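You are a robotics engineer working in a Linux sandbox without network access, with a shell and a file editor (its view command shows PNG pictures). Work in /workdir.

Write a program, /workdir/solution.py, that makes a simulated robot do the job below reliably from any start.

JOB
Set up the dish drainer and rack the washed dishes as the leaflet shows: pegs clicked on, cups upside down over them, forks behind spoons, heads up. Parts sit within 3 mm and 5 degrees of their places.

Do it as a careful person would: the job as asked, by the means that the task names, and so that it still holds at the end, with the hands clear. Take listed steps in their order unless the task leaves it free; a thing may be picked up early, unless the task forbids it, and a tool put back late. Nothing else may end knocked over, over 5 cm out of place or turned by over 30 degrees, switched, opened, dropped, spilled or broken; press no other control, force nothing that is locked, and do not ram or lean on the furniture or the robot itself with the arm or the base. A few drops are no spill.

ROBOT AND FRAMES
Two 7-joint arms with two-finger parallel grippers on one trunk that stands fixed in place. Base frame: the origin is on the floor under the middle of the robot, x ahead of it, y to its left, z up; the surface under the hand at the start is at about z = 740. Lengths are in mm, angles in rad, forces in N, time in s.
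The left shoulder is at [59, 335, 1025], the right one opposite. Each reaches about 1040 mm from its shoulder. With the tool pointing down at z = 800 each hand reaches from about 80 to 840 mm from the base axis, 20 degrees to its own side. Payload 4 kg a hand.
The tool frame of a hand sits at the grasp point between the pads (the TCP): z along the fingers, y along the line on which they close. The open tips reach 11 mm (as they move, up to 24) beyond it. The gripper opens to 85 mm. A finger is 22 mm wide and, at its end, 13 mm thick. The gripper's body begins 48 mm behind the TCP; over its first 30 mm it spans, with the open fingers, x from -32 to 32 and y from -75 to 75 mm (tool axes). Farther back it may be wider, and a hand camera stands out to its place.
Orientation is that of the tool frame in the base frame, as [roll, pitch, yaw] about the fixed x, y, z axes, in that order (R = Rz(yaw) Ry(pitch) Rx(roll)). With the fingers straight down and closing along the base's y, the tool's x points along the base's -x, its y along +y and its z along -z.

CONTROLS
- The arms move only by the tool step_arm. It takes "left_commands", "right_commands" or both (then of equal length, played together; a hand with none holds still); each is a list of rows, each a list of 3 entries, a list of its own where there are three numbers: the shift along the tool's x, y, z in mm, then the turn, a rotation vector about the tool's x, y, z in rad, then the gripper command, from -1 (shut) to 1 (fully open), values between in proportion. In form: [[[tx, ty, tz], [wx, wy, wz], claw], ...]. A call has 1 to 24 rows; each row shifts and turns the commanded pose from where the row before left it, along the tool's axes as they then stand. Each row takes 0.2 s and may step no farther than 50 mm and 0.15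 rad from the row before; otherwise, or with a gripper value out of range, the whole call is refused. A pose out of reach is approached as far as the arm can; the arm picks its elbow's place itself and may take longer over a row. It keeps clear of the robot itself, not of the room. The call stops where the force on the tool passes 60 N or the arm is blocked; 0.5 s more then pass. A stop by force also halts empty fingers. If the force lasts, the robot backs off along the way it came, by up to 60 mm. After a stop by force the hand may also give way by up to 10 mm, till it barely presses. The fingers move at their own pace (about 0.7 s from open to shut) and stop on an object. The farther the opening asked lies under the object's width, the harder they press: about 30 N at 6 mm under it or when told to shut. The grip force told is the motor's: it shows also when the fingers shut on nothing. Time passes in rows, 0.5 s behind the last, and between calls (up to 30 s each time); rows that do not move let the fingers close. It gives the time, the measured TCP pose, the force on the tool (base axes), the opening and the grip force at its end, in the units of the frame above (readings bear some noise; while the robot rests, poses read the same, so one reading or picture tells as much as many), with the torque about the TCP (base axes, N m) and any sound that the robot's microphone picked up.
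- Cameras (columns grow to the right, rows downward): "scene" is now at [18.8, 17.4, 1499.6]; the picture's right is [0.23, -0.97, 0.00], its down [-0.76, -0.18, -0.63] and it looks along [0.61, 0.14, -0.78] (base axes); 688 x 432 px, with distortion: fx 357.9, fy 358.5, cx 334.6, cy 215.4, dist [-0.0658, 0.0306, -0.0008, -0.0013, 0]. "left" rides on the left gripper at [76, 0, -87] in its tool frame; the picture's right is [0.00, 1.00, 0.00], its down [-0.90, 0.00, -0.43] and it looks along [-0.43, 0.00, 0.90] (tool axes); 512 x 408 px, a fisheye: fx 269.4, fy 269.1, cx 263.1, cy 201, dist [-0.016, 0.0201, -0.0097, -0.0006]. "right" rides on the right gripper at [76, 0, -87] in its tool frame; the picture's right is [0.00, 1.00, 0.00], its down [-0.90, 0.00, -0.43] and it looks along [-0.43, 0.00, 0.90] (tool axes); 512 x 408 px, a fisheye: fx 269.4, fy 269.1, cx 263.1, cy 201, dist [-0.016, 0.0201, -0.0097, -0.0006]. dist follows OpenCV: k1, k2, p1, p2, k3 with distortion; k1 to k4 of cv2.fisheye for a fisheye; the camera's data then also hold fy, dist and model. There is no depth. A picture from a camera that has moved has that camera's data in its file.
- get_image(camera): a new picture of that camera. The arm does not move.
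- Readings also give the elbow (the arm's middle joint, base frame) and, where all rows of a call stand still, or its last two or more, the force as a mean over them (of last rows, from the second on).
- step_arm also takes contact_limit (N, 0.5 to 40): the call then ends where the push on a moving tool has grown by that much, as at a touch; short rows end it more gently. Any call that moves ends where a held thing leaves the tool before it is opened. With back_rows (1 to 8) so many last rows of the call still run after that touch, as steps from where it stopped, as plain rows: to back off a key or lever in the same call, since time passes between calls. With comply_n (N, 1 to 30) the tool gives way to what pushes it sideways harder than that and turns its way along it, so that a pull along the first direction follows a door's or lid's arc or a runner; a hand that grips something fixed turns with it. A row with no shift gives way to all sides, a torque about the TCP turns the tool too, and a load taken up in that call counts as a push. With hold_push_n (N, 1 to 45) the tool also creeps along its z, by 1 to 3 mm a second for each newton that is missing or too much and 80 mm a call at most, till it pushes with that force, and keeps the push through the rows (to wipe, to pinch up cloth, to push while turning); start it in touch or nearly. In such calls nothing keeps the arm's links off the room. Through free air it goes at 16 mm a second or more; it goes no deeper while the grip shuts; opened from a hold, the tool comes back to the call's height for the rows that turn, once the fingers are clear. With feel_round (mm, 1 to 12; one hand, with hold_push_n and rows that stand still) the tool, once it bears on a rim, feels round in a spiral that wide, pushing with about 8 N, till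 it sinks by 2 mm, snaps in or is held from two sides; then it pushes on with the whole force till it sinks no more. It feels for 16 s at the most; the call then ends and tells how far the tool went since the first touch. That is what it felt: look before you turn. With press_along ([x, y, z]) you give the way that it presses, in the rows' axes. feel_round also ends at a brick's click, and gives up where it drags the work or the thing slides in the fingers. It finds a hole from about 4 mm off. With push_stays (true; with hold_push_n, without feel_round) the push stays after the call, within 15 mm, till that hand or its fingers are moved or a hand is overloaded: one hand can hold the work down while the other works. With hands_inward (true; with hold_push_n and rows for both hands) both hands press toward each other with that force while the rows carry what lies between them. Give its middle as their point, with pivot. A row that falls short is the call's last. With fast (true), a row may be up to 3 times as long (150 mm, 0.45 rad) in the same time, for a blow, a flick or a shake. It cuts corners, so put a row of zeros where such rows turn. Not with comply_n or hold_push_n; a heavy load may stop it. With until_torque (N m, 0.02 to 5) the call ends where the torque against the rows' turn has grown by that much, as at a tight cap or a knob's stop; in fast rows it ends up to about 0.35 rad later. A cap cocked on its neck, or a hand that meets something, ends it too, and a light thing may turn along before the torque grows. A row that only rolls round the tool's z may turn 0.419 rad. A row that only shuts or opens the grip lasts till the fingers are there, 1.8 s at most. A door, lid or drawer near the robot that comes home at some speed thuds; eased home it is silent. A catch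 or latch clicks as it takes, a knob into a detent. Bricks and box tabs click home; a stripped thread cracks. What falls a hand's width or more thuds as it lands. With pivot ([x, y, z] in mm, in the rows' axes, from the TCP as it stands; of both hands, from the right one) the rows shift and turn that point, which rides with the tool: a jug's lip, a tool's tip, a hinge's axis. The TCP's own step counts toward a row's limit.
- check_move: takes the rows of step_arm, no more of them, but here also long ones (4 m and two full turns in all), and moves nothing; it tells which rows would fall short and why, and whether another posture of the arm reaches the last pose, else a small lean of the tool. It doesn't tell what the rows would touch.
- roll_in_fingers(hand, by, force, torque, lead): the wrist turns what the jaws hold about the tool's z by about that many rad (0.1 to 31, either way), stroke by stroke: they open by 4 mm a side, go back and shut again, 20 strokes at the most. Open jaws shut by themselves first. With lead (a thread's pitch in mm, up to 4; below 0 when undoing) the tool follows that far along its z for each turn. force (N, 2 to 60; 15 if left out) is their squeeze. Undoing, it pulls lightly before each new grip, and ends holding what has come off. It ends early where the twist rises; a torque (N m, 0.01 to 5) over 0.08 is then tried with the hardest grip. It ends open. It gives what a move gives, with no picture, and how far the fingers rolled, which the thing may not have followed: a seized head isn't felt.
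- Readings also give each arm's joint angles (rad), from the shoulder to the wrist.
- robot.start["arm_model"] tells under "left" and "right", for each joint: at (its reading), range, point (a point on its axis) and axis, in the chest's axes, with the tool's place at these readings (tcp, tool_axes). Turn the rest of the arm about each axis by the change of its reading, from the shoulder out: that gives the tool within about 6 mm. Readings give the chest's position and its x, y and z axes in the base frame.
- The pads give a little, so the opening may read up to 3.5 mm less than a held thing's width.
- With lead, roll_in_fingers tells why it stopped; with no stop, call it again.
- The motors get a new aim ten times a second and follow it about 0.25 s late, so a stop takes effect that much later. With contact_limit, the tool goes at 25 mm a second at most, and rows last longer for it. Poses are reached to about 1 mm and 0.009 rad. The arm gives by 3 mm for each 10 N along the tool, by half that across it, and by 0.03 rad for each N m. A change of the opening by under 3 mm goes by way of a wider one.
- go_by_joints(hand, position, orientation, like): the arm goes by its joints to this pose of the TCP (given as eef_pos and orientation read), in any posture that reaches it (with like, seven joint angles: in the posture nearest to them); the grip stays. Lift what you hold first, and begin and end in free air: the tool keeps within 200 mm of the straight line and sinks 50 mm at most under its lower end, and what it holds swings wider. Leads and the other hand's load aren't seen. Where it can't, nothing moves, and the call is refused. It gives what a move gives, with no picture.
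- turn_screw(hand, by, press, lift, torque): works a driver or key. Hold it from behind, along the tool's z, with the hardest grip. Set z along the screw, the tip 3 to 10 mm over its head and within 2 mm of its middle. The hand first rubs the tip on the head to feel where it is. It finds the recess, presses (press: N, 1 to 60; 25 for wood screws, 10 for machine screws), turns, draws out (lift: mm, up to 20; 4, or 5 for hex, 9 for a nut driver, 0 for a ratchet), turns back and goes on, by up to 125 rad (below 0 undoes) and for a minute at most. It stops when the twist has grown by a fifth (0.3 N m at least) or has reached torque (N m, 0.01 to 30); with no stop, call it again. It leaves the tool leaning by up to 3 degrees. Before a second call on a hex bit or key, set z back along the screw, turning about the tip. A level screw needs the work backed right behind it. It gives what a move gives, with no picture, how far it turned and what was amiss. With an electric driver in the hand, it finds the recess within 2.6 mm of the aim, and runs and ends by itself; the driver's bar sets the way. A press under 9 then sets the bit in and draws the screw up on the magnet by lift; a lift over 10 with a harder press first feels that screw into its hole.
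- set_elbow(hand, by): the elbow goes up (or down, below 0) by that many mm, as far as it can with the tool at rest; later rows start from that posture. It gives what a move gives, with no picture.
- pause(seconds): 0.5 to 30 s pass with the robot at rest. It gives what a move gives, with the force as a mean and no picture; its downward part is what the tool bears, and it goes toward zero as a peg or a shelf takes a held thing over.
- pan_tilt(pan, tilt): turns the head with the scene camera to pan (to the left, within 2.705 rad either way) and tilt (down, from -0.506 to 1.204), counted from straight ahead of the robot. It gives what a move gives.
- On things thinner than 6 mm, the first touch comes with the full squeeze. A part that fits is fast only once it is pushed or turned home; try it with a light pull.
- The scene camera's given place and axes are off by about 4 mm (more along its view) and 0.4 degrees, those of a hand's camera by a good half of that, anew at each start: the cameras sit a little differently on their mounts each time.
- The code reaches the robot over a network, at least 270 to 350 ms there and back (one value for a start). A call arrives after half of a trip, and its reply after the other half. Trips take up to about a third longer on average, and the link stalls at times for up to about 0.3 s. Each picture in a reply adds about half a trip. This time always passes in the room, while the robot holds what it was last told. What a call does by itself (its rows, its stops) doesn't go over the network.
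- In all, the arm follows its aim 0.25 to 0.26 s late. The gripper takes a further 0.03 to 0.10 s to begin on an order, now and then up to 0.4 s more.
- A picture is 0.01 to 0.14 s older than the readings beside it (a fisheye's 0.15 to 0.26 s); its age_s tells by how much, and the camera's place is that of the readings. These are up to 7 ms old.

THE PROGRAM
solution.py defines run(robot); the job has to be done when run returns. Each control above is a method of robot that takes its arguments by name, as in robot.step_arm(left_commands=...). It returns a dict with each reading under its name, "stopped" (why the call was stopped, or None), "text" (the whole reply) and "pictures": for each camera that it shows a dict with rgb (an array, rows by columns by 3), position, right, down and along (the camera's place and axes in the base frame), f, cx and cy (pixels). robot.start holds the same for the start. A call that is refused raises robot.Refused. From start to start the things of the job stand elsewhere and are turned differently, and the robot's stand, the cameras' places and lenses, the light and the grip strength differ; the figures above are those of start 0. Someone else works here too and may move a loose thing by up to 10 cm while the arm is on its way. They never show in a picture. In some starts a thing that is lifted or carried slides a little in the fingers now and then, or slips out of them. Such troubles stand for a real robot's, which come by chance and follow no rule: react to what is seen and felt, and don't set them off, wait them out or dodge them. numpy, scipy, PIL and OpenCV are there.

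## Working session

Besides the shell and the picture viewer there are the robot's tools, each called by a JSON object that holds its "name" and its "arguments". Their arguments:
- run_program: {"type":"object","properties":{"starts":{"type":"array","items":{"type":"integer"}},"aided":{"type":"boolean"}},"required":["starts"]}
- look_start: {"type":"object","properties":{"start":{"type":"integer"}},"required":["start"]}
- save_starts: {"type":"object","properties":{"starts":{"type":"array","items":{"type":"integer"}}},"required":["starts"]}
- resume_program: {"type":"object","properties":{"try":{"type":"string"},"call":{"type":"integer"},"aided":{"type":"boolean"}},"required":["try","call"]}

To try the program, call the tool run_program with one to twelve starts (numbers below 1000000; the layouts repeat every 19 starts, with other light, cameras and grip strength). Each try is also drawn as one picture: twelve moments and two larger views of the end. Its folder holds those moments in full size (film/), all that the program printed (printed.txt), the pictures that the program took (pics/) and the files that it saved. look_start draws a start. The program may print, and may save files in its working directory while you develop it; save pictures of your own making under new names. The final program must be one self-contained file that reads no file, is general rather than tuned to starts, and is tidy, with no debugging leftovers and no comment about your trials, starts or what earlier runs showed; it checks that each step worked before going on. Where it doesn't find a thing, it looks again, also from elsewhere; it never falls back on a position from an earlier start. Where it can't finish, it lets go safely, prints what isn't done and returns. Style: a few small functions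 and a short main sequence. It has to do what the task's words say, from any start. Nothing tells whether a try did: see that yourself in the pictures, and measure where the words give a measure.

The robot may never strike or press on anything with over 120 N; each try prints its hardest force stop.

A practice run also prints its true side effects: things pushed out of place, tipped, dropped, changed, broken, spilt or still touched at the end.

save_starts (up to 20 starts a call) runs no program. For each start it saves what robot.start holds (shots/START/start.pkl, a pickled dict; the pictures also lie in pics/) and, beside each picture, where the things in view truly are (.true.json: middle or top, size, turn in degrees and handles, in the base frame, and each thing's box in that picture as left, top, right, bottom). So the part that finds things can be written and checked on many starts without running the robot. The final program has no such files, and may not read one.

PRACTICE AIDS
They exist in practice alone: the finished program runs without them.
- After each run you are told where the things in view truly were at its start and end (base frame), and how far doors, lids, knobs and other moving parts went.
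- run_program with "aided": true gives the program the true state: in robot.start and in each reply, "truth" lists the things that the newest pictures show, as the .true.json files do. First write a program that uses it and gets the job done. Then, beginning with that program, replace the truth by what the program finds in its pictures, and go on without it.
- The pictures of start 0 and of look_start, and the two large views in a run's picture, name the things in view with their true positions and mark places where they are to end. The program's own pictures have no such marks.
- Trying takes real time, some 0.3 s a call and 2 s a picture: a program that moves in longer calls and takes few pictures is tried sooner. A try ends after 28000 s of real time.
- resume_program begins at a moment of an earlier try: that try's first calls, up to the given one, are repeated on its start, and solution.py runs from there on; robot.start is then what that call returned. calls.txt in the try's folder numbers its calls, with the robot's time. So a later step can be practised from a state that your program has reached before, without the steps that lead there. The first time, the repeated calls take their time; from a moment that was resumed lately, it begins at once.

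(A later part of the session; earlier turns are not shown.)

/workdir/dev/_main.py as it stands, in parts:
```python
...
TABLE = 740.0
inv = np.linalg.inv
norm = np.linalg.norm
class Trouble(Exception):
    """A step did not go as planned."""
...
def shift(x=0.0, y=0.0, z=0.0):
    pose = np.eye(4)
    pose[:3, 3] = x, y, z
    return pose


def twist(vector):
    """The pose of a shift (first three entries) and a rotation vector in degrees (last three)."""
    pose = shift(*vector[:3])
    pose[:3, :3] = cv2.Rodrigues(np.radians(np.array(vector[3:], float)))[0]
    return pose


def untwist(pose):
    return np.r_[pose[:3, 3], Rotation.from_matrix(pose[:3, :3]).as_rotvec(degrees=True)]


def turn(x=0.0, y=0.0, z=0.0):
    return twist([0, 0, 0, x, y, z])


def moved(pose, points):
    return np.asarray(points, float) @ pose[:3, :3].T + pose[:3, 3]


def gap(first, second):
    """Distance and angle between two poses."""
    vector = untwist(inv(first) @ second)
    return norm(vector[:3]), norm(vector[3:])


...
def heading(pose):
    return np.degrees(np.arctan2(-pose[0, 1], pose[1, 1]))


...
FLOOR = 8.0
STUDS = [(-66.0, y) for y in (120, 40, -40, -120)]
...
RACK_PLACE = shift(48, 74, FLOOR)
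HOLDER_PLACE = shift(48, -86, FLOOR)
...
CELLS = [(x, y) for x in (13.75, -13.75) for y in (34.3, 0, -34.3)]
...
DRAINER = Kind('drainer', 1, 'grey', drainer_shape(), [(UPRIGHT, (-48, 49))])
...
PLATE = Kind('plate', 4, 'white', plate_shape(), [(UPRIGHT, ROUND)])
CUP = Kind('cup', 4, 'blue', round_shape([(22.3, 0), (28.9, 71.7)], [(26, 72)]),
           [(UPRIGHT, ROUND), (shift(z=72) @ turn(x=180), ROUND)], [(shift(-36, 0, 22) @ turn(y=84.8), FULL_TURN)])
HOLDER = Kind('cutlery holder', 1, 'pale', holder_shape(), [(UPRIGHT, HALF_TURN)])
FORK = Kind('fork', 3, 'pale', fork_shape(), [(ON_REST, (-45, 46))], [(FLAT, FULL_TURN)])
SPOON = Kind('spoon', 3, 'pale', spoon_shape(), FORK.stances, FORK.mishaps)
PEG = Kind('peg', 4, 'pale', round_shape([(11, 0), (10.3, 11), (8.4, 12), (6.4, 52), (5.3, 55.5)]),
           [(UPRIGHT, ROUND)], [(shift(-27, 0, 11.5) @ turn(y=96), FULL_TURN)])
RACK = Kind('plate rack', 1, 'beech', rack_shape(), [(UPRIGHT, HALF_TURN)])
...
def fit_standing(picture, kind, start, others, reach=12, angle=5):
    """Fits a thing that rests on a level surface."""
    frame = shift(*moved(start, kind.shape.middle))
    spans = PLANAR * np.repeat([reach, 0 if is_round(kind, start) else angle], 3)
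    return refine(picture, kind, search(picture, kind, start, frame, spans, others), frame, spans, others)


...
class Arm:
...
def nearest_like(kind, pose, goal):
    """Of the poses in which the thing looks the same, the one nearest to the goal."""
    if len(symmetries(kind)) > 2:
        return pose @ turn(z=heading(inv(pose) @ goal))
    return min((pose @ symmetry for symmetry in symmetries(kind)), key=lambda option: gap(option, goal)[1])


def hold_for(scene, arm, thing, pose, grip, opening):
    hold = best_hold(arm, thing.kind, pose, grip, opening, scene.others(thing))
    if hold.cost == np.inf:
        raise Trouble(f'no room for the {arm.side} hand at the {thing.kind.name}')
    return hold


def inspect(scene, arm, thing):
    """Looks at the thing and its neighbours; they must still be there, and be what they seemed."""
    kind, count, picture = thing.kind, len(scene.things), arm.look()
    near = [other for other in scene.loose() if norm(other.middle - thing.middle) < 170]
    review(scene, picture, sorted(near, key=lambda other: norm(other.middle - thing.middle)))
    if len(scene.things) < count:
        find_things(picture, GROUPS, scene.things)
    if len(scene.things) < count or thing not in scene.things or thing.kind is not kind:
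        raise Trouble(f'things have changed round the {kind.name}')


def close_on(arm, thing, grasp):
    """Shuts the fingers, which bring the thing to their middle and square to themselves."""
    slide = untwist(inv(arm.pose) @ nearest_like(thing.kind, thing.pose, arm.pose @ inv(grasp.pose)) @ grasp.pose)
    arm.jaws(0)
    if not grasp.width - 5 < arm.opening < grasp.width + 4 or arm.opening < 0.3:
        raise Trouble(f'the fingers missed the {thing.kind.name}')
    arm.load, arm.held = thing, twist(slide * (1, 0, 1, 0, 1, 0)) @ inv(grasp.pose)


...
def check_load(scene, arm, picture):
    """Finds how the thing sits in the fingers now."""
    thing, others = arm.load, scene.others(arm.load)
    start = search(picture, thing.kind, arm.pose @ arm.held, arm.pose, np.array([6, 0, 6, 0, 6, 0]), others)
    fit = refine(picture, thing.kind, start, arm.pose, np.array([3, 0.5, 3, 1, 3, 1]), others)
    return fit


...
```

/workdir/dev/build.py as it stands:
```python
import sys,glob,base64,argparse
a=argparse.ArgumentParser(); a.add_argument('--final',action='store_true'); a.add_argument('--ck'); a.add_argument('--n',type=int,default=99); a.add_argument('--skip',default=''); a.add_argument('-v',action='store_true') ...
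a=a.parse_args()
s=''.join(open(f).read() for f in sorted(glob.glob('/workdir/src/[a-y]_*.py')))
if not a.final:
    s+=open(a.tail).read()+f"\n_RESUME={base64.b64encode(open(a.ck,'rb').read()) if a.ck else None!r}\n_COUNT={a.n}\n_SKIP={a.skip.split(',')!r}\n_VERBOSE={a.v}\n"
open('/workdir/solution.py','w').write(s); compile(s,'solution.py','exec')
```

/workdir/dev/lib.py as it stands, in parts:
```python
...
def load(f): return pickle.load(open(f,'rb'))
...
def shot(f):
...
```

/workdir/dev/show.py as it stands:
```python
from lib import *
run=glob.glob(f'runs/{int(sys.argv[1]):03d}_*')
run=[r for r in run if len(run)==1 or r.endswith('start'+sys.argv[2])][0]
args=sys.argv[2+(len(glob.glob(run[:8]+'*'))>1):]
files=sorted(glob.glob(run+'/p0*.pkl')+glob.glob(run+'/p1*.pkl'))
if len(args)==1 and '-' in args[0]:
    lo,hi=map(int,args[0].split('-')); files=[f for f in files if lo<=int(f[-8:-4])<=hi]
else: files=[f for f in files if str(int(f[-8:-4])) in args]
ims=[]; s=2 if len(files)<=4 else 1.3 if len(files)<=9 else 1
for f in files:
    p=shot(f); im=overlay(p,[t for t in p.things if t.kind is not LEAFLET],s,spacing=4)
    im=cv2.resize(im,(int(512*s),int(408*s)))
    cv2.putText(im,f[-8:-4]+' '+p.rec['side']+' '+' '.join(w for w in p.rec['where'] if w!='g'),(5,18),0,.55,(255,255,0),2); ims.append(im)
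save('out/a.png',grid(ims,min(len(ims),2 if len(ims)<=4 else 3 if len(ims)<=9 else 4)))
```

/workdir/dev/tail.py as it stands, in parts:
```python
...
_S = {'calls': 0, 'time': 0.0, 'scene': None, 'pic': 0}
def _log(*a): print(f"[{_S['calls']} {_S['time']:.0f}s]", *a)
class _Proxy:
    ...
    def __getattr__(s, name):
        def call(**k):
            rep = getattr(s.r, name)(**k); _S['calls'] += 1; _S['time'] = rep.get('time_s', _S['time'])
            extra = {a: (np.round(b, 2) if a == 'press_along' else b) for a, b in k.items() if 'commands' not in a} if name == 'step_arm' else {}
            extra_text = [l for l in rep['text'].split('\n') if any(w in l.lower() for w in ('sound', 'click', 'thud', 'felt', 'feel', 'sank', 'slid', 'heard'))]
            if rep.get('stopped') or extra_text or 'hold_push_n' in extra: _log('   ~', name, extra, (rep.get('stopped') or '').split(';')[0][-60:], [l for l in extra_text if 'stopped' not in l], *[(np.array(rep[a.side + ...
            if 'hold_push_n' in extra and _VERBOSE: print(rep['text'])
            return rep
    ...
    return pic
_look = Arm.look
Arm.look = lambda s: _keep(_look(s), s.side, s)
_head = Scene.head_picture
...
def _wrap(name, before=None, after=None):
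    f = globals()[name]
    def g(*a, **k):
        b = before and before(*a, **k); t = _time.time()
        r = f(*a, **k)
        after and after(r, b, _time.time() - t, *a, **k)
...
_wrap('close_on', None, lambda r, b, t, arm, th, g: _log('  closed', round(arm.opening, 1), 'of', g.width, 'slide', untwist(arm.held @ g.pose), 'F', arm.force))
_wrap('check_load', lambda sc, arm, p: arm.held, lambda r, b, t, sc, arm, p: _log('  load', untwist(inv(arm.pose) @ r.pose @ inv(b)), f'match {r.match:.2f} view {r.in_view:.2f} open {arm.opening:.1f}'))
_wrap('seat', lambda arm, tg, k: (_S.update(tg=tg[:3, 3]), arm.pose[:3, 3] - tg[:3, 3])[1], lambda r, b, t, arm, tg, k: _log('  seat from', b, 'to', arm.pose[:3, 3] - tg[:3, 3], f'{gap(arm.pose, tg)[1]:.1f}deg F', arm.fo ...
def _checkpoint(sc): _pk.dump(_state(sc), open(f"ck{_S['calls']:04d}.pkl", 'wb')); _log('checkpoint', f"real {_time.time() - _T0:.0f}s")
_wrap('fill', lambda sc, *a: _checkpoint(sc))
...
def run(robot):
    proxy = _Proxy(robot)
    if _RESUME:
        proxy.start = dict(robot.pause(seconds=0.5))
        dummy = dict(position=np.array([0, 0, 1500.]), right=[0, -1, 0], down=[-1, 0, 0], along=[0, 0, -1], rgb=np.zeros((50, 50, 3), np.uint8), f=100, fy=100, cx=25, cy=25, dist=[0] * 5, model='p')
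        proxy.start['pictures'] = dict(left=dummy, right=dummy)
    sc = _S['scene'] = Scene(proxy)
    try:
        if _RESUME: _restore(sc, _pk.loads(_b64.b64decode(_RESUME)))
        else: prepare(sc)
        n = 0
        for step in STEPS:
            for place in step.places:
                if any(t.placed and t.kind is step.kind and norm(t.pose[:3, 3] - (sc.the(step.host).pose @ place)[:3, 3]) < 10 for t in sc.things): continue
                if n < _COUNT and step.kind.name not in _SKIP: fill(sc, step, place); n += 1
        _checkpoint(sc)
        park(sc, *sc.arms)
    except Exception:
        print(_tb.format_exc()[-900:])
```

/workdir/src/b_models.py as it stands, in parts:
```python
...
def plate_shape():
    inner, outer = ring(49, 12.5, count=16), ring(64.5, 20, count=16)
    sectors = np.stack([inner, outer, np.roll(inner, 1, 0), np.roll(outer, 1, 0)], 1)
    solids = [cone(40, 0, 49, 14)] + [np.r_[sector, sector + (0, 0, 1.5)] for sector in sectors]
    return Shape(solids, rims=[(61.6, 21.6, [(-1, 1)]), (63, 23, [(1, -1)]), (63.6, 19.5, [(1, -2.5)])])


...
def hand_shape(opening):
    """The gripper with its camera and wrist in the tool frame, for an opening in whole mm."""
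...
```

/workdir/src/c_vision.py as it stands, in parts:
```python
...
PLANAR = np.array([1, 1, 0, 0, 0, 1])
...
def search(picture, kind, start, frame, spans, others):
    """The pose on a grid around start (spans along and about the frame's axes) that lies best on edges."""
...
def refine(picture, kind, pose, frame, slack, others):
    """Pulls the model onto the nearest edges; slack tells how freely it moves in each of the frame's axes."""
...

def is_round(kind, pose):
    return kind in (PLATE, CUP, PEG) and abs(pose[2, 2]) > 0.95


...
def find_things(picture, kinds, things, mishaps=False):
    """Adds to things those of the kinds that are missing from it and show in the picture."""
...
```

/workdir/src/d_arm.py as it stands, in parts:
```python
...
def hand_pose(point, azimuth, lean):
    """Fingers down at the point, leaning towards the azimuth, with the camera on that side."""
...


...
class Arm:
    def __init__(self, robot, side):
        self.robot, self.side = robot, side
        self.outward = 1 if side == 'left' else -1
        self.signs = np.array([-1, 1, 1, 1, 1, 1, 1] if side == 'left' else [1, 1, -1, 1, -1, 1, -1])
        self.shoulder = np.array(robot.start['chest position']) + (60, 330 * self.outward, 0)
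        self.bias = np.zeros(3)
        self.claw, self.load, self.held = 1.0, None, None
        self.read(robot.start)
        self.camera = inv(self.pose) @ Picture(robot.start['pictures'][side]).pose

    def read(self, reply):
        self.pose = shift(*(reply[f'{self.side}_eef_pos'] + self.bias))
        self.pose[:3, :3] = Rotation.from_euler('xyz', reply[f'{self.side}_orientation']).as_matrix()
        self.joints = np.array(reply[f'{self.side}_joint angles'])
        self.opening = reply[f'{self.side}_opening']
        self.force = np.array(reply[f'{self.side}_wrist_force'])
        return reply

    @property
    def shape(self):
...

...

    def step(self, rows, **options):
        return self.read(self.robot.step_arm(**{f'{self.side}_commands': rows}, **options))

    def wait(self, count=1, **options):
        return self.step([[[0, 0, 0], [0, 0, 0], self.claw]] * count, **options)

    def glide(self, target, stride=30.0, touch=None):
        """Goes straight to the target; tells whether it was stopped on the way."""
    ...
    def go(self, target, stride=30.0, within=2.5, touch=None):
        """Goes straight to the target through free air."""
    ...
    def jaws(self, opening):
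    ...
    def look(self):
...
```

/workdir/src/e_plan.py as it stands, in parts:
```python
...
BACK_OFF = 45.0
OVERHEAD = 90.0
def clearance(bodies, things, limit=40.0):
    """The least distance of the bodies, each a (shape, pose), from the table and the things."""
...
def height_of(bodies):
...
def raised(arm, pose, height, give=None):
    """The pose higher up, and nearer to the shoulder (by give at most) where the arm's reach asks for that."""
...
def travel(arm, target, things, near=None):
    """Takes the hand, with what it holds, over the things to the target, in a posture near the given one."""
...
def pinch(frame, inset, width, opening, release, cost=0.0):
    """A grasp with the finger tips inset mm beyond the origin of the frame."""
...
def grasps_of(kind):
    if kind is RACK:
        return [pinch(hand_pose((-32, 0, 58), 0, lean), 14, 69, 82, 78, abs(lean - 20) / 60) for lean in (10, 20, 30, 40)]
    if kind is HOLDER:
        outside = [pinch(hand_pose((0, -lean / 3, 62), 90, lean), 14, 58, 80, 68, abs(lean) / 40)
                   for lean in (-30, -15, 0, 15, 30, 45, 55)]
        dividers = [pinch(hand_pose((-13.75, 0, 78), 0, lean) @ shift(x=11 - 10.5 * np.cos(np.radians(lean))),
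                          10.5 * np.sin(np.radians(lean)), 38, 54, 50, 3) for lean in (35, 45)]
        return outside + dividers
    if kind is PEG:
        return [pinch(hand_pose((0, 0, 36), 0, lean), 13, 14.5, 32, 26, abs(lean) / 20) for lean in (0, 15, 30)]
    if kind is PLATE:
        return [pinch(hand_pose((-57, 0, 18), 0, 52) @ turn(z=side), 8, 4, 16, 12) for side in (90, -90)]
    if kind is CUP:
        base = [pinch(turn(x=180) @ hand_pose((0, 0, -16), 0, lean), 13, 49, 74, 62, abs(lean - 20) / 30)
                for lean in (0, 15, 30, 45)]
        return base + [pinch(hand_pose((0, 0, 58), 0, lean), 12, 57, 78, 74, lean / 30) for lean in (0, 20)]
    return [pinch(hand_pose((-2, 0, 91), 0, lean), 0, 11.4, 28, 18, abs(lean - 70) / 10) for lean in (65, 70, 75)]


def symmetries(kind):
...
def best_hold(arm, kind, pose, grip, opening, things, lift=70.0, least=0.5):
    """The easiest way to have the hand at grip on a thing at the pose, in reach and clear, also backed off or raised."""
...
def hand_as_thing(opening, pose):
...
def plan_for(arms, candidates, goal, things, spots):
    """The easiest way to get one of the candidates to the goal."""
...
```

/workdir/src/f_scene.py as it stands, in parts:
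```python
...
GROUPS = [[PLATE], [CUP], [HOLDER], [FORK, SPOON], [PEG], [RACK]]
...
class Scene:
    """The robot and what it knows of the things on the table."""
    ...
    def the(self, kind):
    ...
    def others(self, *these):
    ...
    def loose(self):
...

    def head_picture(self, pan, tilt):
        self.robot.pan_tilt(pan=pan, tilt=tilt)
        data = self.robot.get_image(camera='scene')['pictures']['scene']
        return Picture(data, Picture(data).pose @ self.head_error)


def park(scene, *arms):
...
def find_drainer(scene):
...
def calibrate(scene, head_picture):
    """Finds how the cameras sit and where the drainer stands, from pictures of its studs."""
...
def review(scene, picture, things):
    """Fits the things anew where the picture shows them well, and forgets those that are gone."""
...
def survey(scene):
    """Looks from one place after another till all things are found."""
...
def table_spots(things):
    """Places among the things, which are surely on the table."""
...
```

```bash
cd /workdir; python - <<'E'
import re
def sub(f,a,b,c=1):
    s=open(f).read(); assert s.count(a)>=1,(f,a); open(f,'w').write(s.replace(a,b) if c==0 else s.replace(a,b,c))
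sub('src/e_plan.py',"pinch(hand_pose((-57, 0, 18), 0, 52) @ turn(z=side), 8, 4, 16, 12)","pinch(hand_pose((-57, 0, 18.5), 0, 56) @ turn(z=side), 8, 4, 16, 12)")
sub('src/e_plan.py',"    return [pinch(hand_pose((-2, 0, 91), 0, lean), 0, 11.4, 28, 18, abs(lean - 70) / 10) for lean in (65, 70, 75)]",
"""    return [pinch(hand_pose((depth, 0, 90), 0, lean), 0, 11.4, 28, 18, abs(lean - 70) / 10 + 2 - depth)
            for lean in (65, 70, 75) for depth in (1.5, -1.5)]""")
sub('src/c_vision.py',"def is_round(",'''def track(picture, kind, pose, frame, spans, others):
    """Fits a thing that is expected at the pose, but may have moved within the spans."""
    stayed = refine(picture, kind, pose, frame, spans / 40, others)
    slid = refine(picture, kind, search(picture, kind, pose, frame, spans, others), frame, spans / 3, others)
    return slid if slid.match > stayed.match + 0.1 else stayed


def is_round(''')
sub('src/d_arm.py','''    def step(self, rows, **options):
        return self.read(self.robot.step_arm(**{f'{self.side}_commands': rows}, **options))
''','''    def step(self, rows, **options):
        reply = self.read(self.robot.step_arm(**{f'{self.side}_commands': rows}, **options))
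        self.clicked |= 'snap' in reply['text']
        return reply
''')
sub('src/d_arm.py',"        self.claw, self.load, self.held = 1.0, None, None\n","        self.claw, self.clicked = 1.0, False\n        self.load = self.held = self.grasp = None\n")
sub('src/d_arm.py',"        self.force = np.array(reply[f'{self.side}_wrist_force'])\n","        self.force = np.array(reply[f'{self.side}_wrist_force'])\n        if self.load:\n            self.load.pose = self.pose @ self.held\n")
E
cat > src/g_job.py <<'E'


# ---------------------------------------------------------------- handling

@dataclass
class Step:
    """Things of a kind go to places on their host. way_in leads there by offsets (to the left, up),
    and play is how far above or below its place a thing may first meet its seat."""
    kind: Kind
    host: Kind
    places: list
    way_in: list
    play: float


STEPS = [
    Step(RACK, DRAINER, [RACK_PLACE], [(0, 25), (0, 8)], 2.5),
    Step(HOLDER, DRAINER, [HOLDER_PLACE], [(0, 35), (0, 19)], 3),
    Step(PEG, DRAINER, [shift(x, y, FLOOR) for x, y in STUDS], [(0, 30), (0, 13)], 3),
    Step(PLATE, RACK, [shift(0, y + 12, 71) @ turn(x=90) for y in (48, 16, -16, -48)],
         [(4, 110), (4, 72), (4, 46), (0, 34)], 8),
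    Step(FORK, HOLDER, [shift(x, y, 3) for x, y in CELLS[:3]], [(0, 95), (0, 78), (0, 15)], 5),
    Step(SPOON, HOLDER, [shift(x, y, 3) for x, y in CELLS[3:]], [(0, 95), (0, 78), (0, 15)], 5),
    Step(CUP, DRAINER, [shift(x, y, FLOOR + 72) @ turn(x=180) for x, y in STUDS[::-1]], [(0, 75), (0, 10)], 5),
]
SET_DOWN = Step(None, None, [], [(0, 30), (0, 10)], 6)


def nearest_like(kind, pose, goal):
    """Of the poses in which the thing looks the same, the one nearest to the goal."""
    if len(symmetries(kind)) > 2:
        return pose @ turn(z=heading(inv(pose) @ goal))
    return min((pose @ symmetry for symmetry in symmetries(kind)), key=lambda option: gap(option, goal)[1])


def hold_for(scene, arm, thing, pose, grip, opening, extra=(), lift=70.0):
    hold = best_hold(arm, thing.kind, pose, grip, opening, scene.others(thing) + list(extra), lift)
    if hold.cost == np.inf:
        raise Trouble(f'no room for the {arm.side} hand at the {thing.kind.name}')
    return hold


def inspect(scene, arm, thing):
    """Looks at the thing and its neighbours; they must still be there, and be what they seemed."""
    kind, count, picture = thing.kind, len(scene.things), arm.look()
    near = [other for other in scene.loose() if norm(other.middle - thing.middle) < 170]
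    review(scene, picture, sorted(near, key=lambda other: norm(other.middle - thing.middle)))
    if len(scene.things) < count:
        find_things(picture, GROUPS, scene.things)
    if len(scene.things) < count or thing not in scene.things or thing.kind is not kind:
        raise Trouble(f'things have changed round the {kind.name}')


def close_on(arm, thing, grasp):
    """Shuts the fingers, which bring the thing to their middle and square to themselves."""
    slide = untwist(inv(arm.pose) @ nearest_like(thing.kind, thing.pose, arm.pose @ inv(grasp.pose)) @ grasp.pose)
    arm.jaws(0)
    if not max(grasp.width - 5, 1) < arm.opening < grasp.width + 4:
        raise Trouble(f'the fingers missed the {thing.kind.name}')
    arm.load, arm.grasp, arm.held = thing, grasp, twist(slide * (1, 0, 1, 0, 1, 0)) @ inv(grasp.pose)


def take(scene, arm, thing, grasp):
    hold = hold_for(scene, arm, thing, thing.pose, grasp.pose, grasp.opening)
    arm.jaws(grasp.opening)
    ready = hold.pose @ shift(z=-BACK_OFF)
    travel(arm, raised(arm, ready, max(OVERHEAD - height_of([(arm.shape, ready)]), 0)), scene.things, hold.joints)
    inspect(scene, arm, thing)
    hold = hold_for(scene, arm, thing, thing.pose, grasp.pose, grasp.opening)
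    travel(arm, hold.pose @ shift(z=-BACK_OFF), scene.things, hold.joints)
    inspect(scene, arm, thing)
    target = nearest_like(thing.kind, thing.pose, hold.pose @ inv(grasp.pose)) @ grasp.pose
    arm.go(target @ shift(z=-25), within=1)
    arm.go(target, within=1, touch=8)
    close_on(arm, thing, grasp)
    arm.go(shift(z=40) @ arm.pose)
    check_load(scene, arm, arm.look())


def check_load(scene, arm, picture):
    """Finds how the thing sits in the fingers now."""
    thing = arm.load
    spans = np.array([9, 1, 9, 15, 0, 0] if thing.kind is PLATE else [9, 0.5, 9, 0.5, 12, 0.5])
    fit = track(picture, thing.kind, thing.pose, arm.pose, spans, scene.others(thing))
    if arm.opening < 1 or fit.match < 0.3:
        raise Trouble(f'the {thing.kind.name} does not sit in the fingers as it should')
    thing.pose, arm.held = fit.pose, inv(arm.pose) @ fit.pose
    return fit


def check_host(scene, host, picture):
    """Finds where the host stands now; what stands on it has moved along."""
    fit = track(picture, host.kind, host.pose, shift(*host.middle), PLANAR * np.repeat([12, 3], 3), scene.others(host))
    if fit.in_view > 0.15 and fit.match < 0.4:
        raise Trouble(f'the {host.kind.name} is not where it was')
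    scene.carry_along(host, fit.pose)
    return fit


def seat(arm, target, step):
    """Lowers the thing till it stands, and tells whether it is home; a peg is pressed till it clicks."""
    arm.clicked = False
    arm.glide(shift(z=-step.play) @ target, touch=4)
    if step.kind is PEG and arm.pose[2, 3] < target[2, 3] + 12:
        arm.wait(3, hold_push_n=20, feel_round=4, press_along=(-arm.pose[2, :3]).tolist())
    return arm.pose[2, 3] < target[2, 3] + step.play and (arm.clicked or step.kind is not PEG)


def let_go(arm):
    arm.load = None
    arm.jaws(arm.grasp.release)
    arm.go(arm.pose @ shift(z=-BACK_OFF), stride=15)


def put(scene, arm, step, place):
    """Brings what the arm holds to the place on the step's host (or on the table) and lets it go."""
    thing, host = arm.load, scene.the(step.host)

    def way_in():
        goal = host.pose @ place if host else place
        hold = hold_for(scene, arm, thing, goal, inv(arm.held), arm.grasp.release)
        left = scene.the(DRAINER).pose[:3, 1]
        return [shift(*left * aside + (0, 0, up)) @ hold.pose for aside, up in step.way_in + [(0, 0)]], hold.joints

    for _ in range(6):
        path, joints = way_in()
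        travel(arm, path[0], scene.things, joints)
        picture, before = arm.look(), thing.pose
        check_load(scene, arm, picture)
        if host:
            check_host(scene, host, picture)
        if gap(before, thing.pose)[0] > 4 or gap(before, thing.pose)[1] > 3:
            continue
        path, _ = way_in()
        travel(arm, path[0], scene.things, joints)
        if not any(arm.glide(pose, touch=6) for pose in path[1:-1]) and seat(arm, path[-1], step):
            return let_go(arm)
        arm.go(shift(z=path[0][2, 3] - arm.pose[2, 3]) @ arm.pose, stride=15)
    raise Trouble(f'the {thing.kind.name} does not go into its place')


def hand_over(scene, giver, taker, grasp, stop):
    thing = giver.load
    give = hold_for(scene, giver, thing, stop, inv(giver.held), giver.grasp.release, lift=0)
    travel(giver, give.pose, scene.things, give.joints)
    check_load(scene, giver, giver.look())
    hand = hand_as_thing(giver.grasp.release, giver.pose)
    hold = hold_for(scene, taker, thing, thing.pose, grasp.pose, grasp.opening, [hand], lift=0)
    taker.jaws(grasp.opening)
    travel(taker, hold.pose @ shift(z=-90), scene.things + [hand], hold.joints)
    taker.look()
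    taker.go(hold.pose @ shift(z=-35), within=1)
    taker.go(hold.pose, within=1, touch=8)
    close_on(taker, thing, grasp)
    let_go(giver)
    giver.go(giver.pose @ shift(z=-50))
    park(scene, giver)


def check_place(scene, arm, thing, goal):
    picture = arm.look()
    fit = track(picture, thing.kind, goal, shift(*moved(goal, thing.kind.shape.middle)), np.array([6, 6, 0, 0, 0, 0]), scene.others(thing))
    thing.pose, thing.placed = goal, True
    return fit


def deliver(scene, step, place):
    """Moves one thing of the step's kind to the place, or to a stop on its way there; tells whether it is there."""
    candidates = [thing for thing in scene.loose() if thing.kind is step.kind]
    plan = plan_for(scene.arms, candidates, scene.the(step.host).pose @ place, scene.things, scene.spots)
    thing, arm = plan.thing, plan.arm
    park(scene, *[other for other in scene.arms if other is not arm])
    take(scene, arm, thing, plan.grasp)
    if plan.taker:
        hand_over(scene, arm, *plan.taker, plan.stop)
        arm = plan.taker[0]
    elif plan.stop is not None:
        put(scene, arm, SET_DOWN, plan.stop)
        thing.pose = plan.stop
        return False
    put(scene, arm, step, place)
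    check_place(scene, arm, thing, scene.the(step.host).pose @ place)
    return True


def fill(scene, step, place):
    for _ in range(4):
        try:
            if deliver(scene, step, place):
                return
        except Trouble as trouble:
            print(trouble)
            if 'changed' not in str(trouble):
                raise


def prepare(scene):
    park(scene, *scene.arms)
    calibrate(scene, find_drainer(scene))
    survey(scene)
    scene.spots = table_spots(scene.things)


def run(robot):
    scene = Scene(robot)
    prepare(scene)
    for step in STEPS:
        for place in step.places:
            fill(scene, step, place)
    park(scene, *scene.arms)
E
python - <<'E'
def sub(f,a,b,c=1):
    s=open(f).read(); assert s.count(a)>=1,(f,a); open(f,'w').write(s.replace(a,b) if c==0 else s.replace(a,b,c))
sub('src/f_scene.py','''    def head_picture(''','''    def carry_along(self, host, pose):
        """Moves the host to the pose, together with what stands on it."""
        riders = {DRAINER: (DRAINER, RACK, HOLDER, PEG, PLATE, FORK, SPOON, CUP), RACK: (RACK, PLATE), HOLDER: (HOLDER, FORK, SPOON)}
        motion = pose @ inv(host.pose)
        for thing in self.things:
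            if thing.placed and thing.kind in riders[host.kind]:
                thing.pose = motion @ thing.pose

    def head_picture(''')
s=open('dev/tail.py').read()
a=s.index("_wrap('check_load'"); b=s.index("def _checkpoint")
s=s[:a]+'''def _fit(r, b, f): return f'{untwist(inv(f) @ r.pose @ inv(b) @ f)} match {r.match:.2f} view {r.in_view:.2f}'
_wrap('check_load', lambda sc, arm, p: arm.load.pose, lambda r, b, t, sc, arm, p: _log('  load', _fit(r, b, arm.pose), f'open {arm.opening:.1f}'))
_wrap('check_host', lambda sc, h, p: h.pose, lambda r, b, t, sc, h, p: _log('  host', _fit(r, b, b)))
_wrap('check_place', lambda sc, a, th, g: th.pose, lambda r, b, t, sc, a, th, g: _log('  place', _fit(r, g, shift(*th.middle)), 'dr', moved(b, th.kind.shape.middle) - th.middle))
_wrap('seat', lambda arm, tg, k: (_S.update(tg=tg[:3, 3]), arm.pose[:3, 3] - tg[:3, 3])[1], lambda r, b, t, arm, tg, k: _log('  seat', r, 'from', b, 'to', arm.pose[:3, 3] - tg[:3, 3], f'{gap(arm.pose, tg)[1]:.1f}deg F', arm.force))
'''+s[b:]
s=s.replace("if rep.get('stopped') or extra_text or 'hold_push_n' in extra:","if (rep.get('stopped') and extra.get('contact_limit') != 4) or [l for l in extra_text if 'stopped' not in l] or 'hold_push_n' in extra:")
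open('dev/tail.py','w').write(s)
E
python dev/build.py --ck runs/011_start2/ck0174.pkl --n 4
```

```text
(no output)
```

{"name": "resume_program", "arguments": {"try": "011_start2", "call": 174}}

```text
start 2: the program ran to its end; ended at 454 s after 10 calls; force stops 0; side effects: none; picture: runs/012_start2/film.png
truly, at the start (base frame, mm): dish drainer middle [536.0, 111.0, 752.0], turned -95.0 degrees; plate rack middle [336.0, 222.0, 778.0], turned -97.0 degrees; small plate middle [386.0, 446.0, 752.0], turned 175.0 degrees; small plate middle [427.0, 624.0, 752.0], turned 71.0 degrees; small plate middle [589.0, 395.0, 752.0], turned -34.0 degrees; small plate middle [714.0, 592.0, 752.0], turned -120.0 degrees; juice cup middle [499.0, -127.0, 776.0], turned -90.0 degrees; juice cup middle [492.0, -225.0, 776.0], turned -86.0 degrees; juice cup middle [491.0, -326.0, 776.0], turned -96.0 degrees; juice cup middle [598.0, -302.0, 776.0], turned -86.0 degrees; cutlery holder middle [632.0, -132.0, 779.0], turned 7.0 degrees; fork middle [362.0, -125.0, 758.0], turned 82.0 degrees; fork middle [344.0, -250.0, 758.0], turned 82.0 degrees; fork middle [338.0, -291.0, 758.0], turned 82.0 degrees; spoon middle [356.0, -167.0, 758.0], turned 82.0 degrees; spoon middle [350.0, -208.0, 758.0], turned 82.0 degrees
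truly, at the end (base frame, mm): dish drainer middle [536.0, 111.0, 752.0], turned -95.0 degrees; plate rack middle [590.0, 180.0, 786.0], turned 86.0 degrees; small plate middle [386.0, 446.0, 752.0], turned 175.0 degrees; small plate middle [427.0, 624.0, 752.0], turned 71.0 degrees; small plate middle [589.0, 395.0, 752.0], turned -34.0 degrees; small plate middle [714.0, 592.0, 752.0], turned -120.0 degrees; juice cup middle [499.0, -127.0, 776.0], turned -90.0 degrees; juice cup middle [492.0, -225.0, 776.0], turned -86.0 degrees; juice cup middle [491.0, -326.0, 776.0], turned -96.0 degrees; juice cup middle [598.0, -302.0, 776.0], turned -86.0 degrees; cutlery holder middle [577.0, 21.0, 787.0], turned 85.0 degrees; fork middle [362.0, -125.0, 758.0], turned 82.0 degrees; fork middle [344.0, -250.0, 758.0], turned 82.0 degrees; fork middle [338.0, -291.0, 758.0], turned 82.0 degrees; spoon middle [356.0, -167.0, 758.0], turned 82.0 degrees; spoon middle [350.0, -208.0, 758.0], turned 82.0 degrees
[175 0s] checkpoint real 159s
[175 0s] PLAN plate@[386. 443. 751.] left grasp 1 cost 5.3  None 4s
[180 447s]   review plate:1.9
[182 450s]   review plate:1.1
[184 454s]    ~ step_arm {'contact_limit': 8} hand): the force on the tool changed by as much as was asked []
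the left hand was stopped on its way
Traceback (most recent call last):
  File "solution.py", line 1442, in run
    if n < _COUNT and step.kind.name not in _SKIP: fill(sc, step, place); n += 1
                                                   ~~~~^^^^^^^^^^^^^^^^^
  File "solution.py", line 1410, in g
    r = f(*a, **k)
  File "solution.py", line 1347, in fill
    if deliver(scene, step, place):
       ~~~~~~~^^^^^^^^^^^^^^^^^^^^
  File "solution.py", line 1331, in deliver
    take(scene, arm, thing, plan.grasp)
    ~~~~^^^^^^^^^^^^^^^^^^^^^^^^^^^^^^^
  File "solution.py", line 1232, in take
    arm.go(target, within=1, touch=8)
    ~~~~~~^^^^^^^^^^^^^^^^^^^^^^^^^^^
  File "solution.py", line 758, in go
    raise Trouble(f'the {self.side} hand was stopped on its way')
<run_path>.Trouble: the left hand was stopped on its way
```

```bash
cd /workdir; tail -4 runs/012_start2/calls.txt | cut -c1-600; python dev/show.py 12 180 182; python - <<'E'
import cv2
im=cv2.imread('out/a.png'); cv2.imwrite('out/a.png',cv2.resize(im,None,fx=.7,fy=.7,interpolation=cv2.INTER_AREA))
E
ls runs/012_start2/film
```

```text
181 450.2 s step_arm
182 450.5 s get_image
183 452.2 s step_arm
184 454.3 s step_arm
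00_294s.png
01_311s.png
02_327s.png
03_327s.png
04_347s.png
05_366s.png
06_386s.png
07_407s.png
08_429s.png
09_429s.png
10_452s.png
11_454s.png
```

View /workdir/out/a.png

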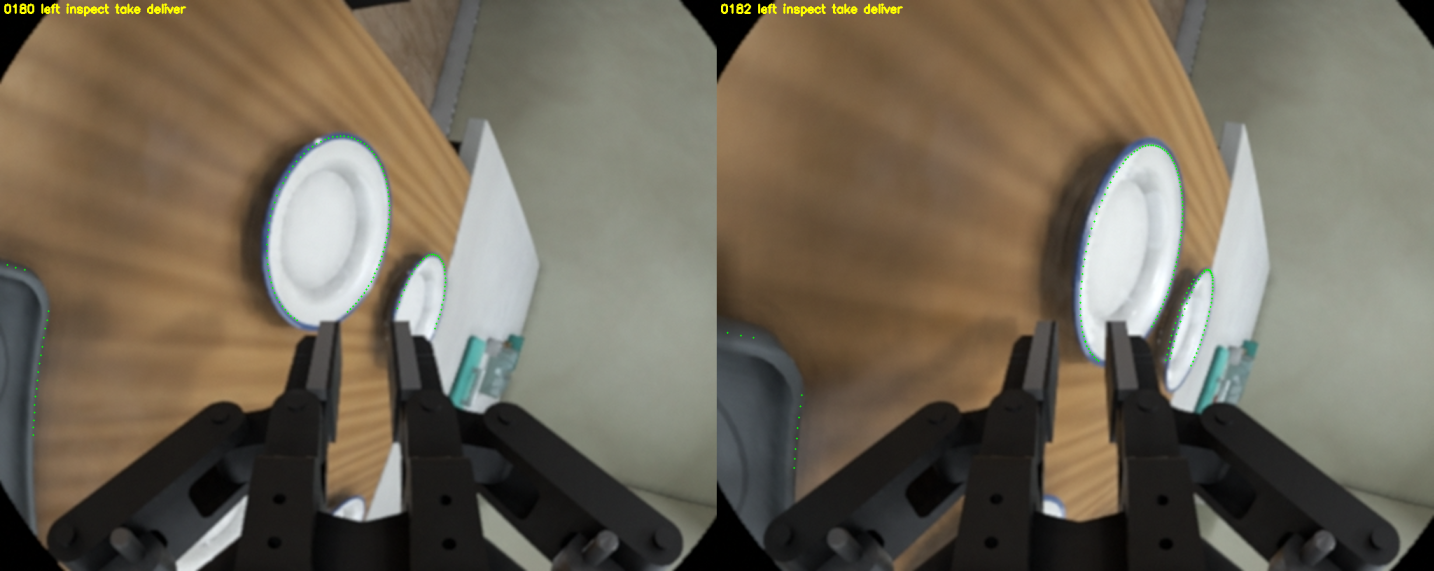

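```bash
cd /workdir; cat > dev/ed.py <<'E'
def sub(f,a,b,c=1):
    s=open(f).read(); assert s.count(a)>=1,(f,a); open(f,'w').write(s.replace(a,b) if c==0 else s.replace(a,b,c))
E
python - <<'E'
import sys; sys.path.insert(0,'dev')
from ed import sub
sub('src/b_models.py',"rims=[(61.6, 21.6, [(-1, 1)]), (63, 23, [(1, -1)]), (63.6, 19.5, [(1, -2.5)])]","rims=[(61.5, 20.4, [(-1, 1)]), (63, 21.4, [(1, -1)]), (63.6, 18.2, [(1, -2.5)])]")
sub('src/e_plan.py',"pinch(hand_pose((-57, 0, 18.5), 0, 56) @ turn(z=side), 8, 4, 16, 12)","pinch(hand_pose((-57, 0, 19), 0, 55) @ turn(z=side), 6, 4, 15, 12)")
sub('dev/tail.py',"_look = Arm.look\n","""_glide = Arm.glide
def _glide2(s, target, stride=30.0, touch=None):
    r = _glide(s, target, stride, touch)
    if r and touch != 4: _log('   STOP', s.side, 'at', s.pose[:3, 3], 'rel', untwist(inv(target) @ s.pose), 'F', s.force, 'open', round(s.opening, 1))
    return r
Arm.glide = _glide2
_look = Arm.look
""")
sub('dev/tail.py',"(rep.get('stopped') and extra.get('contact_limit') != 4)","(rep.get('stopped') and 'as much as was asked' not in rep['stopped'])")
E
cat > dev/t2.py <<'E'
from lib import *
print([round(clearance([(hand_shape(15),shift(z=TABLE)@g.pose)],[]),1) for g in grasps_of(PLATE)])
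T=np.array([[386,446],[427,624],[589,395],[714,592]])
for f in ['011_start2/p0179','011_start2/p0181','012_start2/p0180','012_start2/p0182','011_start2/p0193']:
    p=shot(f'runs/{f}.pkl')
    for t in p.things:
        if t.kind is PLATE and t is not p.load:
            r=fit_standing(p,PLATE,t.pose,[o for o in p.things if o is not t],14,8)
            if r.in_view>.5: d=r.pose[:2,3]-T; print(f,d[norm(d,axis=1).argmin()],round(r.match,2),round(r.in_view,2),(p.eye-t.middle).round())
E
python dev/t2.py; python dev/build.py --ck runs/011_start2/ck0174.pkl --n 4
```

```text
[np.float64(3.0), np.float64(3.0)]
011_start2/p0179 [ 0.05 -0.09] 0.97 0.89 [ -29. -187.  159.]
011_start2/p0179 [-0.24 -1.94] 0.99 0.9 [ -68. -363.  159.]
011_start2/p0181 [-0.05  0.39] 0.96 0.83 [  19. -186.   98.]
011_start2/p0181 [ 0.5  -2.19] 0.84 0.73 [ -20. -363.   98.]
012_start2/p0180 [ 0.25 -0.2 ] 0.96 0.86 [  24. -193.  154.]
012_start2/p0180 [ 0.71 -2.58] 1.0 0.55 [ -15. -369.  154.]
012_start2/p0182 [-0.15  0.29] 0.99 0.82 [  22. -192.   91.]
012_start2/p0182 [ 0.83 -2.92] 0.94 0.73 [ -17. -367.   91.]
011_start2/p0193 [0.73 0.67] 0.99 1.0 [ 240. -462.  288.]
011_start2/p0193 [0.32 0.94] 0.88 0.72 [  78. -237.  288.]
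011_start2/p0193 [0.65 0.86] 0.91 1.0 [ -42. -434.  288.]
```

{"name": "resume_program", "arguments": {"try": "011_start2", "call": 174}}

```text
start 2: the program ran to its end; ended at 521 s after 41 calls; force stops 0; side effects: none; picture: runs/013_start2/film.png
truly, at the start (base frame, mm): dish drainer middle [536.0, 111.0, 752.0], turned -95.0 degrees; plate rack middle [336.0, 222.0, 778.0], turned -97.0 degrees; small plate middle [386.0, 446.0, 752.0], turned 175.0 degrees; small plate middle [427.0, 624.0, 752.0], turned 71.0 degrees; small plate middle [589.0, 395.0, 752.0], turned -34.0 degrees; small plate middle [714.0, 592.0, 752.0], turned -120.0 degrees; juice cup middle [499.0, -127.0, 776.0], turned -90.0 degrees; juice cup middle [492.0, -225.0, 776.0], turned -86.0 degrees; juice cup middle [491.0, -326.0, 776.0], turned -96.0 degrees; juice cup middle [598.0, -302.0, 776.0], turned -86.0 degrees; cutlery holder middle [632.0, -132.0, 779.0], turned 7.0 degrees; fork middle [362.0, -125.0, 758.0], turned 82.0 degrees; fork middle [344.0, -250.0, 758.0], turned 82.0 degrees; fork middle [338.0, -291.0, 758.0], turned 82.0 degrees; spoon middle [356.0, -167.0, 758.0], turned 82.0 degrees; spoon middle [350.0, -208.0, 758.0], turned 82.0 degrees
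truly, at the end (base frame, mm): dish drainer middle [536.0, 111.0, 752.0], turned -95.0 degrees; plate rack middle [591.0, 180.0, 786.0], turned 85.0 degrees; small plate middle [595.0, 229.0, 820.0], turned -6.0 degrees; small plate middle [427.0, 624.0, 752.0], turned 71.0 degrees; small plate middle [589.0, 395.0, 752.0], turned -34.0 degrees; small plate middle [714.0, 592.0, 752.0], turned -120.0 degrees; juice cup middle [499.0, -127.0, 776.0], turned -90.0 degrees; juice cup middle [492.0, -225.0, 776.0], turned -86.0 degrees; juice cup middle [491.0, -326.0, 776.0], turned -96.0 degrees; juice cup middle [598.0, -302.0, 776.0], turned -86.0 degrees; cutlery holder middle [577.0, 21.0, 787.0], turned 85.0 degrees; fork middle [362.0, -125.0, 758.0], turned 82.0 degrees; fork middle [344.0, -250.0, 758.0], turned 82.0 degrees; fork middle [338.0, -291.0, 758.0], turned 82.0 degrees; spoon middle [356.0, -167.0, 758.0], turned 82.0 degrees; spoon middle [350.0, -208.0, 758.0], turned 82.0 degrees
[175 0s] checkpoint real 2s
[175 0s] PLAN plate@[386. 443. 751.] left grasp 1 cost 2.7  None 4s
[180 447s]   review plate:2.8
[182 450s]   review plate:0.2
[188 460s]   closed 5.2 of 4 slide [ 0.3  0.   2.5 -0.   0.1  0. ] F [0.4 1.2 3.4]
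[191 462s]   load [-0.4  1.8 -6.7  7.1  0.   0. ] match 0.90 view 0.67 open 4.3
[196 478s]   load [-0.1  0.  -0.1 -0.1 -0.  -0. ] match 0.86 view 0.68 open 4.3
[196 478s]   host [-0.3 -0.4  0.  -0.   0.   0.1] match 0.86 view 0.77
[201 490s]   seat True from [-0.4  0.2 33.7] to [0.9 0.5 4.3] 0.3deg F [ 0.5 -0.3 -0.9]
[204 493s]   place [-0.   0.1  0.  -0.   0.   0. ] match 0.55 view 0.74 dr [1.2 0.4 4.2]
[204 493s] checkpoint real 98s
[204 493s] PLAN plate@[425. 619. 751.] left grasp 1 cost 3.3  None 4s
[209 512s]   review plate:5.6
[211 515s]   review plate:0.4
[214 521s]    STOP left at [464.2 559.2 771. ] rel [ 0.3 -0.5 -3.6  0.3 -0.3  0.3] F [0.2 1.  0.2] open 14.9
the left hand was stopped on its way
Traceback (most recent call last):
  File "solution.py", line 1448, in run
    if n < _COUNT and step.kind.name not in _SKIP: fill(sc, step, place); n += 1
                                                   ~~~~^^^^^^^^^^^^^^^^^
  File "solution.py", line 1416, in g
    r = f(*a, **k)
  File "solution.py", line 1347, in fill
    if deliver(scene, step, place):
       ~~~~~~~^^^^^^^^^^^^^^^^^^^^
  File "solution.py", line 1331, in deliver
    take(scene, arm, thing, plan.grasp)
    ~~~~^^^^^^^^^^^^^^^^^^^^^^^^^^^^^^^
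  File "solution.py", line 1232, in take
    arm.go(target, within=1, touch=8)
    ~~~~~~^^^^^^^^^^^^^^^^^^^^^^^^^^^
  File "solution.py", line 758, in go
    raise Trouble(f'the {self.side} hand was stopped on its way')
<run_path>.Trouble: the left hand was stopped on its way
```

```bash
cd /workdir; python - <<'E'
s=open('dev/tail.py').read()
a=s.index("        n = 0\n"); b=s.index("    except Exception:")
open('dev/tail_x.py','w').write(s[:a]+'''        arm = sc.arms[0]
        for opening, lean in ((15, 55), (15, 45), (15, 30), (15, 62), (25, 55), (15, 0)):
            arm.jaws(opening)
            pose = hand_pose((330, 400, TABLE + 60), 80, lean) @ turn(z=-90)
            travel(arm, pose, sc.things)
            pose = shift(z=-height_of([(arm.shape, pose)]) + 8) @ pose
            arm.go(pose)
            arm.glide(shift(z=-12) @ pose, stride=1, touch=3)
            h1 = height_of([(arm.shape, arm.pose)]); f = arm.force
            arm.glide(shift(z=-2) @ arm.pose, stride=1); r = arm.wait(3)
            _log('probe', opening, lean, round(arm.opening, 1), 'model height', round(h1, 1), f, round(height_of([(arm.shape, arm.pose)]), 1), arm.force, (arm.pose[:3, :3].T @ r['left_wrist_torque']) * 1000, 'tcp z', arm.pose[2, 3].round(1))
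            arm.go(shift(z=30) @ arm.pose)
'''+s[b:])
E
python dev/build.py --ck runs/013_start2/ck0204.pkl --tail dev/tail_x.py
```

```text
(no output)
```

{"name": "resume_program", "arguments": {"try": "013_start2", "call": 204}}

```text
start 2: the program ran to its end; ended at 527 s after 18 calls; force stops 0; side effects: none; picture: runs/014_start2/film.png
truly, at the start (base frame, mm): dish drainer middle [536.0, 111.0, 752.0], turned -95.0 degrees; plate rack middle [336.0, 222.0, 778.0], turned -97.0 degrees; small plate middle [386.0, 446.0, 752.0], turned 175.0 degrees; small plate middle [427.0, 624.0, 752.0], turned 71.0 degrees; small plate middle [589.0, 395.0, 752.0], turned -34.0 degrees; small plate middle [714.0, 592.0, 752.0], turned -120.0 degrees; juice cup middle [499.0, -127.0, 776.0], turned -90.0 degrees; juice cup middle [492.0, -225.0, 776.0], turned -86.0 degrees; juice cup middle [491.0, -326.0, 776.0], turned -96.0 degrees; juice cup middle [598.0, -302.0, 776.0], turned -86.0 degrees; cutlery holder middle [632.0, -132.0, 779.0], turned 7.0 degrees; fork middle [362.0, -125.0, 758.0], turned 82.0 degrees; fork middle [344.0, -250.0, 758.0], turned 82.0 degrees; fork middle [338.0, -291.0, 758.0], turned 82.0 degrees; spoon middle [356.0, -167.0, 758.0], turned 82.0 degrees; spoon middle [350.0, -208.0, 758.0], turned 82.0 degrees
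truly, at the end (base frame, mm): dish drainer middle [536.0, 111.0, 752.0], turned -95.0 degrees; plate rack middle [591.0, 181.0, 786.0], turned 85.0 degrees; small plate middle [596.0, 230.0, 820.0], turned -5.0 degrees; small plate middle [427.0, 624.0, 752.0], turned 71.0 degrees; small plate middle [589.0, 395.0, 752.0], turned -34.0 degrees; small plate middle [714.0, 592.0, 752.0], turned -120.0 degrees; juice cup middle [499.0, -127.0, 776.0], turned -90.0 degrees; juice cup middle [492.0, -225.0, 776.0], turned -86.0 degrees; juice cup middle [491.0, -326.0, 776.0], turned -96.0 degrees; juice cup middle [598.0, -302.0, 776.0], turned -86.0 degrees; cutlery holder middle [577.0, 21.0, 787.0], turned 85.0 degrees; fork middle [362.0, -125.0, 758.0], turned 82.0 degrees; fork middle [344.0, -250.0, 758.0], turned 82.0 degrees; fork middle [338.0, -291.0, 758.0], turned 82.0 degrees; spoon middle [356.0, -167.0, 758.0], turned 82.0 degrees; spoon middle [350.0, -208.0, 758.0], turned 82.0 degrees
[211 511s]    STOP left at [329.2 399.2 771.1] rel [ 0.7  6.6 -5.8  0.2 -0.1  0.1] F [ 0.4 -1.2  0.9] open 14.8
[213 514s] probe 15 55 14.3 model height 4.7 [ 0.4 -1.2  0.9] 4.9 [1.2 0.1 4.5] [141.3  13.6 -15.3] tcp z 770.9
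[218 522s]    STOP left at [329.5 399.7 769.1] rel [ 0.5  3.8 -4.4  0.3  0.1 -0.1] F [ 0.  -0.4  1.3] open 14.7
[220 525s] probe 15 45 14.7 model height 1.8 [ 0.  -0.4  1.3] 1.1 [-0.5 -2.7  5.4] [ 57.4  13.8 -42.6] tcp z 768.4
Traceback (most recent call last):
  File "solution.py", line 1448, in run
    travel(arm, pose, sc.things)
    ~~~~~~^^^^^^^^^^^^^^^^^^^^^^
  File "solution.py", line 854, in travel
    raise Trouble(f"out of the {arm.side} arm's reach")
<run_path>.Trouble: out of the left arm's reach
```

```bash
cd /workdir; python - <<'E'
s=open('dev/tail.py').read()
a=s.index("        n = 0\n"); b=s.index("    except Exception:")
open('dev/tail_x.py','w').write(s[:a]+'''        arm = sc.arms[0]
        for opening, lean in ((15, 55), (15, 50), (15, 45), (15, 38), (15, 62), (15, 70), (30, 60), (5, 60), (60, 60), (15, 0)):
          try:
            arm.jaws(opening)
            pose = hand_pose((430, 470, TABLE + 70), 90, lean) @ turn(z=-90)
            pose = shift(z=-height_of([(arm.shape, pose)]) + 40) @ pose
            travel(arm, pose, sc.things)
            pose = shift(z=-22) @ pose
            arm.go(pose); r = arm.wait(3); f0, t0 = arm.force, np.array(r['left_wrist_torque'])
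            _glide(arm, shift(z=-22) @ pose, 2, 3)
            h1 = height_of([(arm.shape, arm.pose)]); z1 = arm.pose[2, 3]
            arm.glide(shift(z=-5) @ arm.pose, stride=2); r = arm.wait(4)
            f, t = arm.force - f0, (np.array(r['left_wrist_torque']) - t0) * 1000
            _log('probe', opening, lean, round(arm.opening, 1), 'model height', round(h1, 1), round(height_of([(arm.shape, arm.pose)]), 1), 'tcp z', round(z1 - TABLE, 1), (arm.pose[2, 3] - TABLE).round(1), f, t, 'lever', round((t[0] - (arm.pose[2, 3] - TABLE) * f[1]) / f[2]))
            arm.go(shift(z=30) @ arm.pose)
          except Trouble as e: print(e)
'''+s[b:])
E
python dev/build.py --ck runs/013_start2/ck0204.pkl --tail dev/tail_x.py
```

```text
(no output)
```

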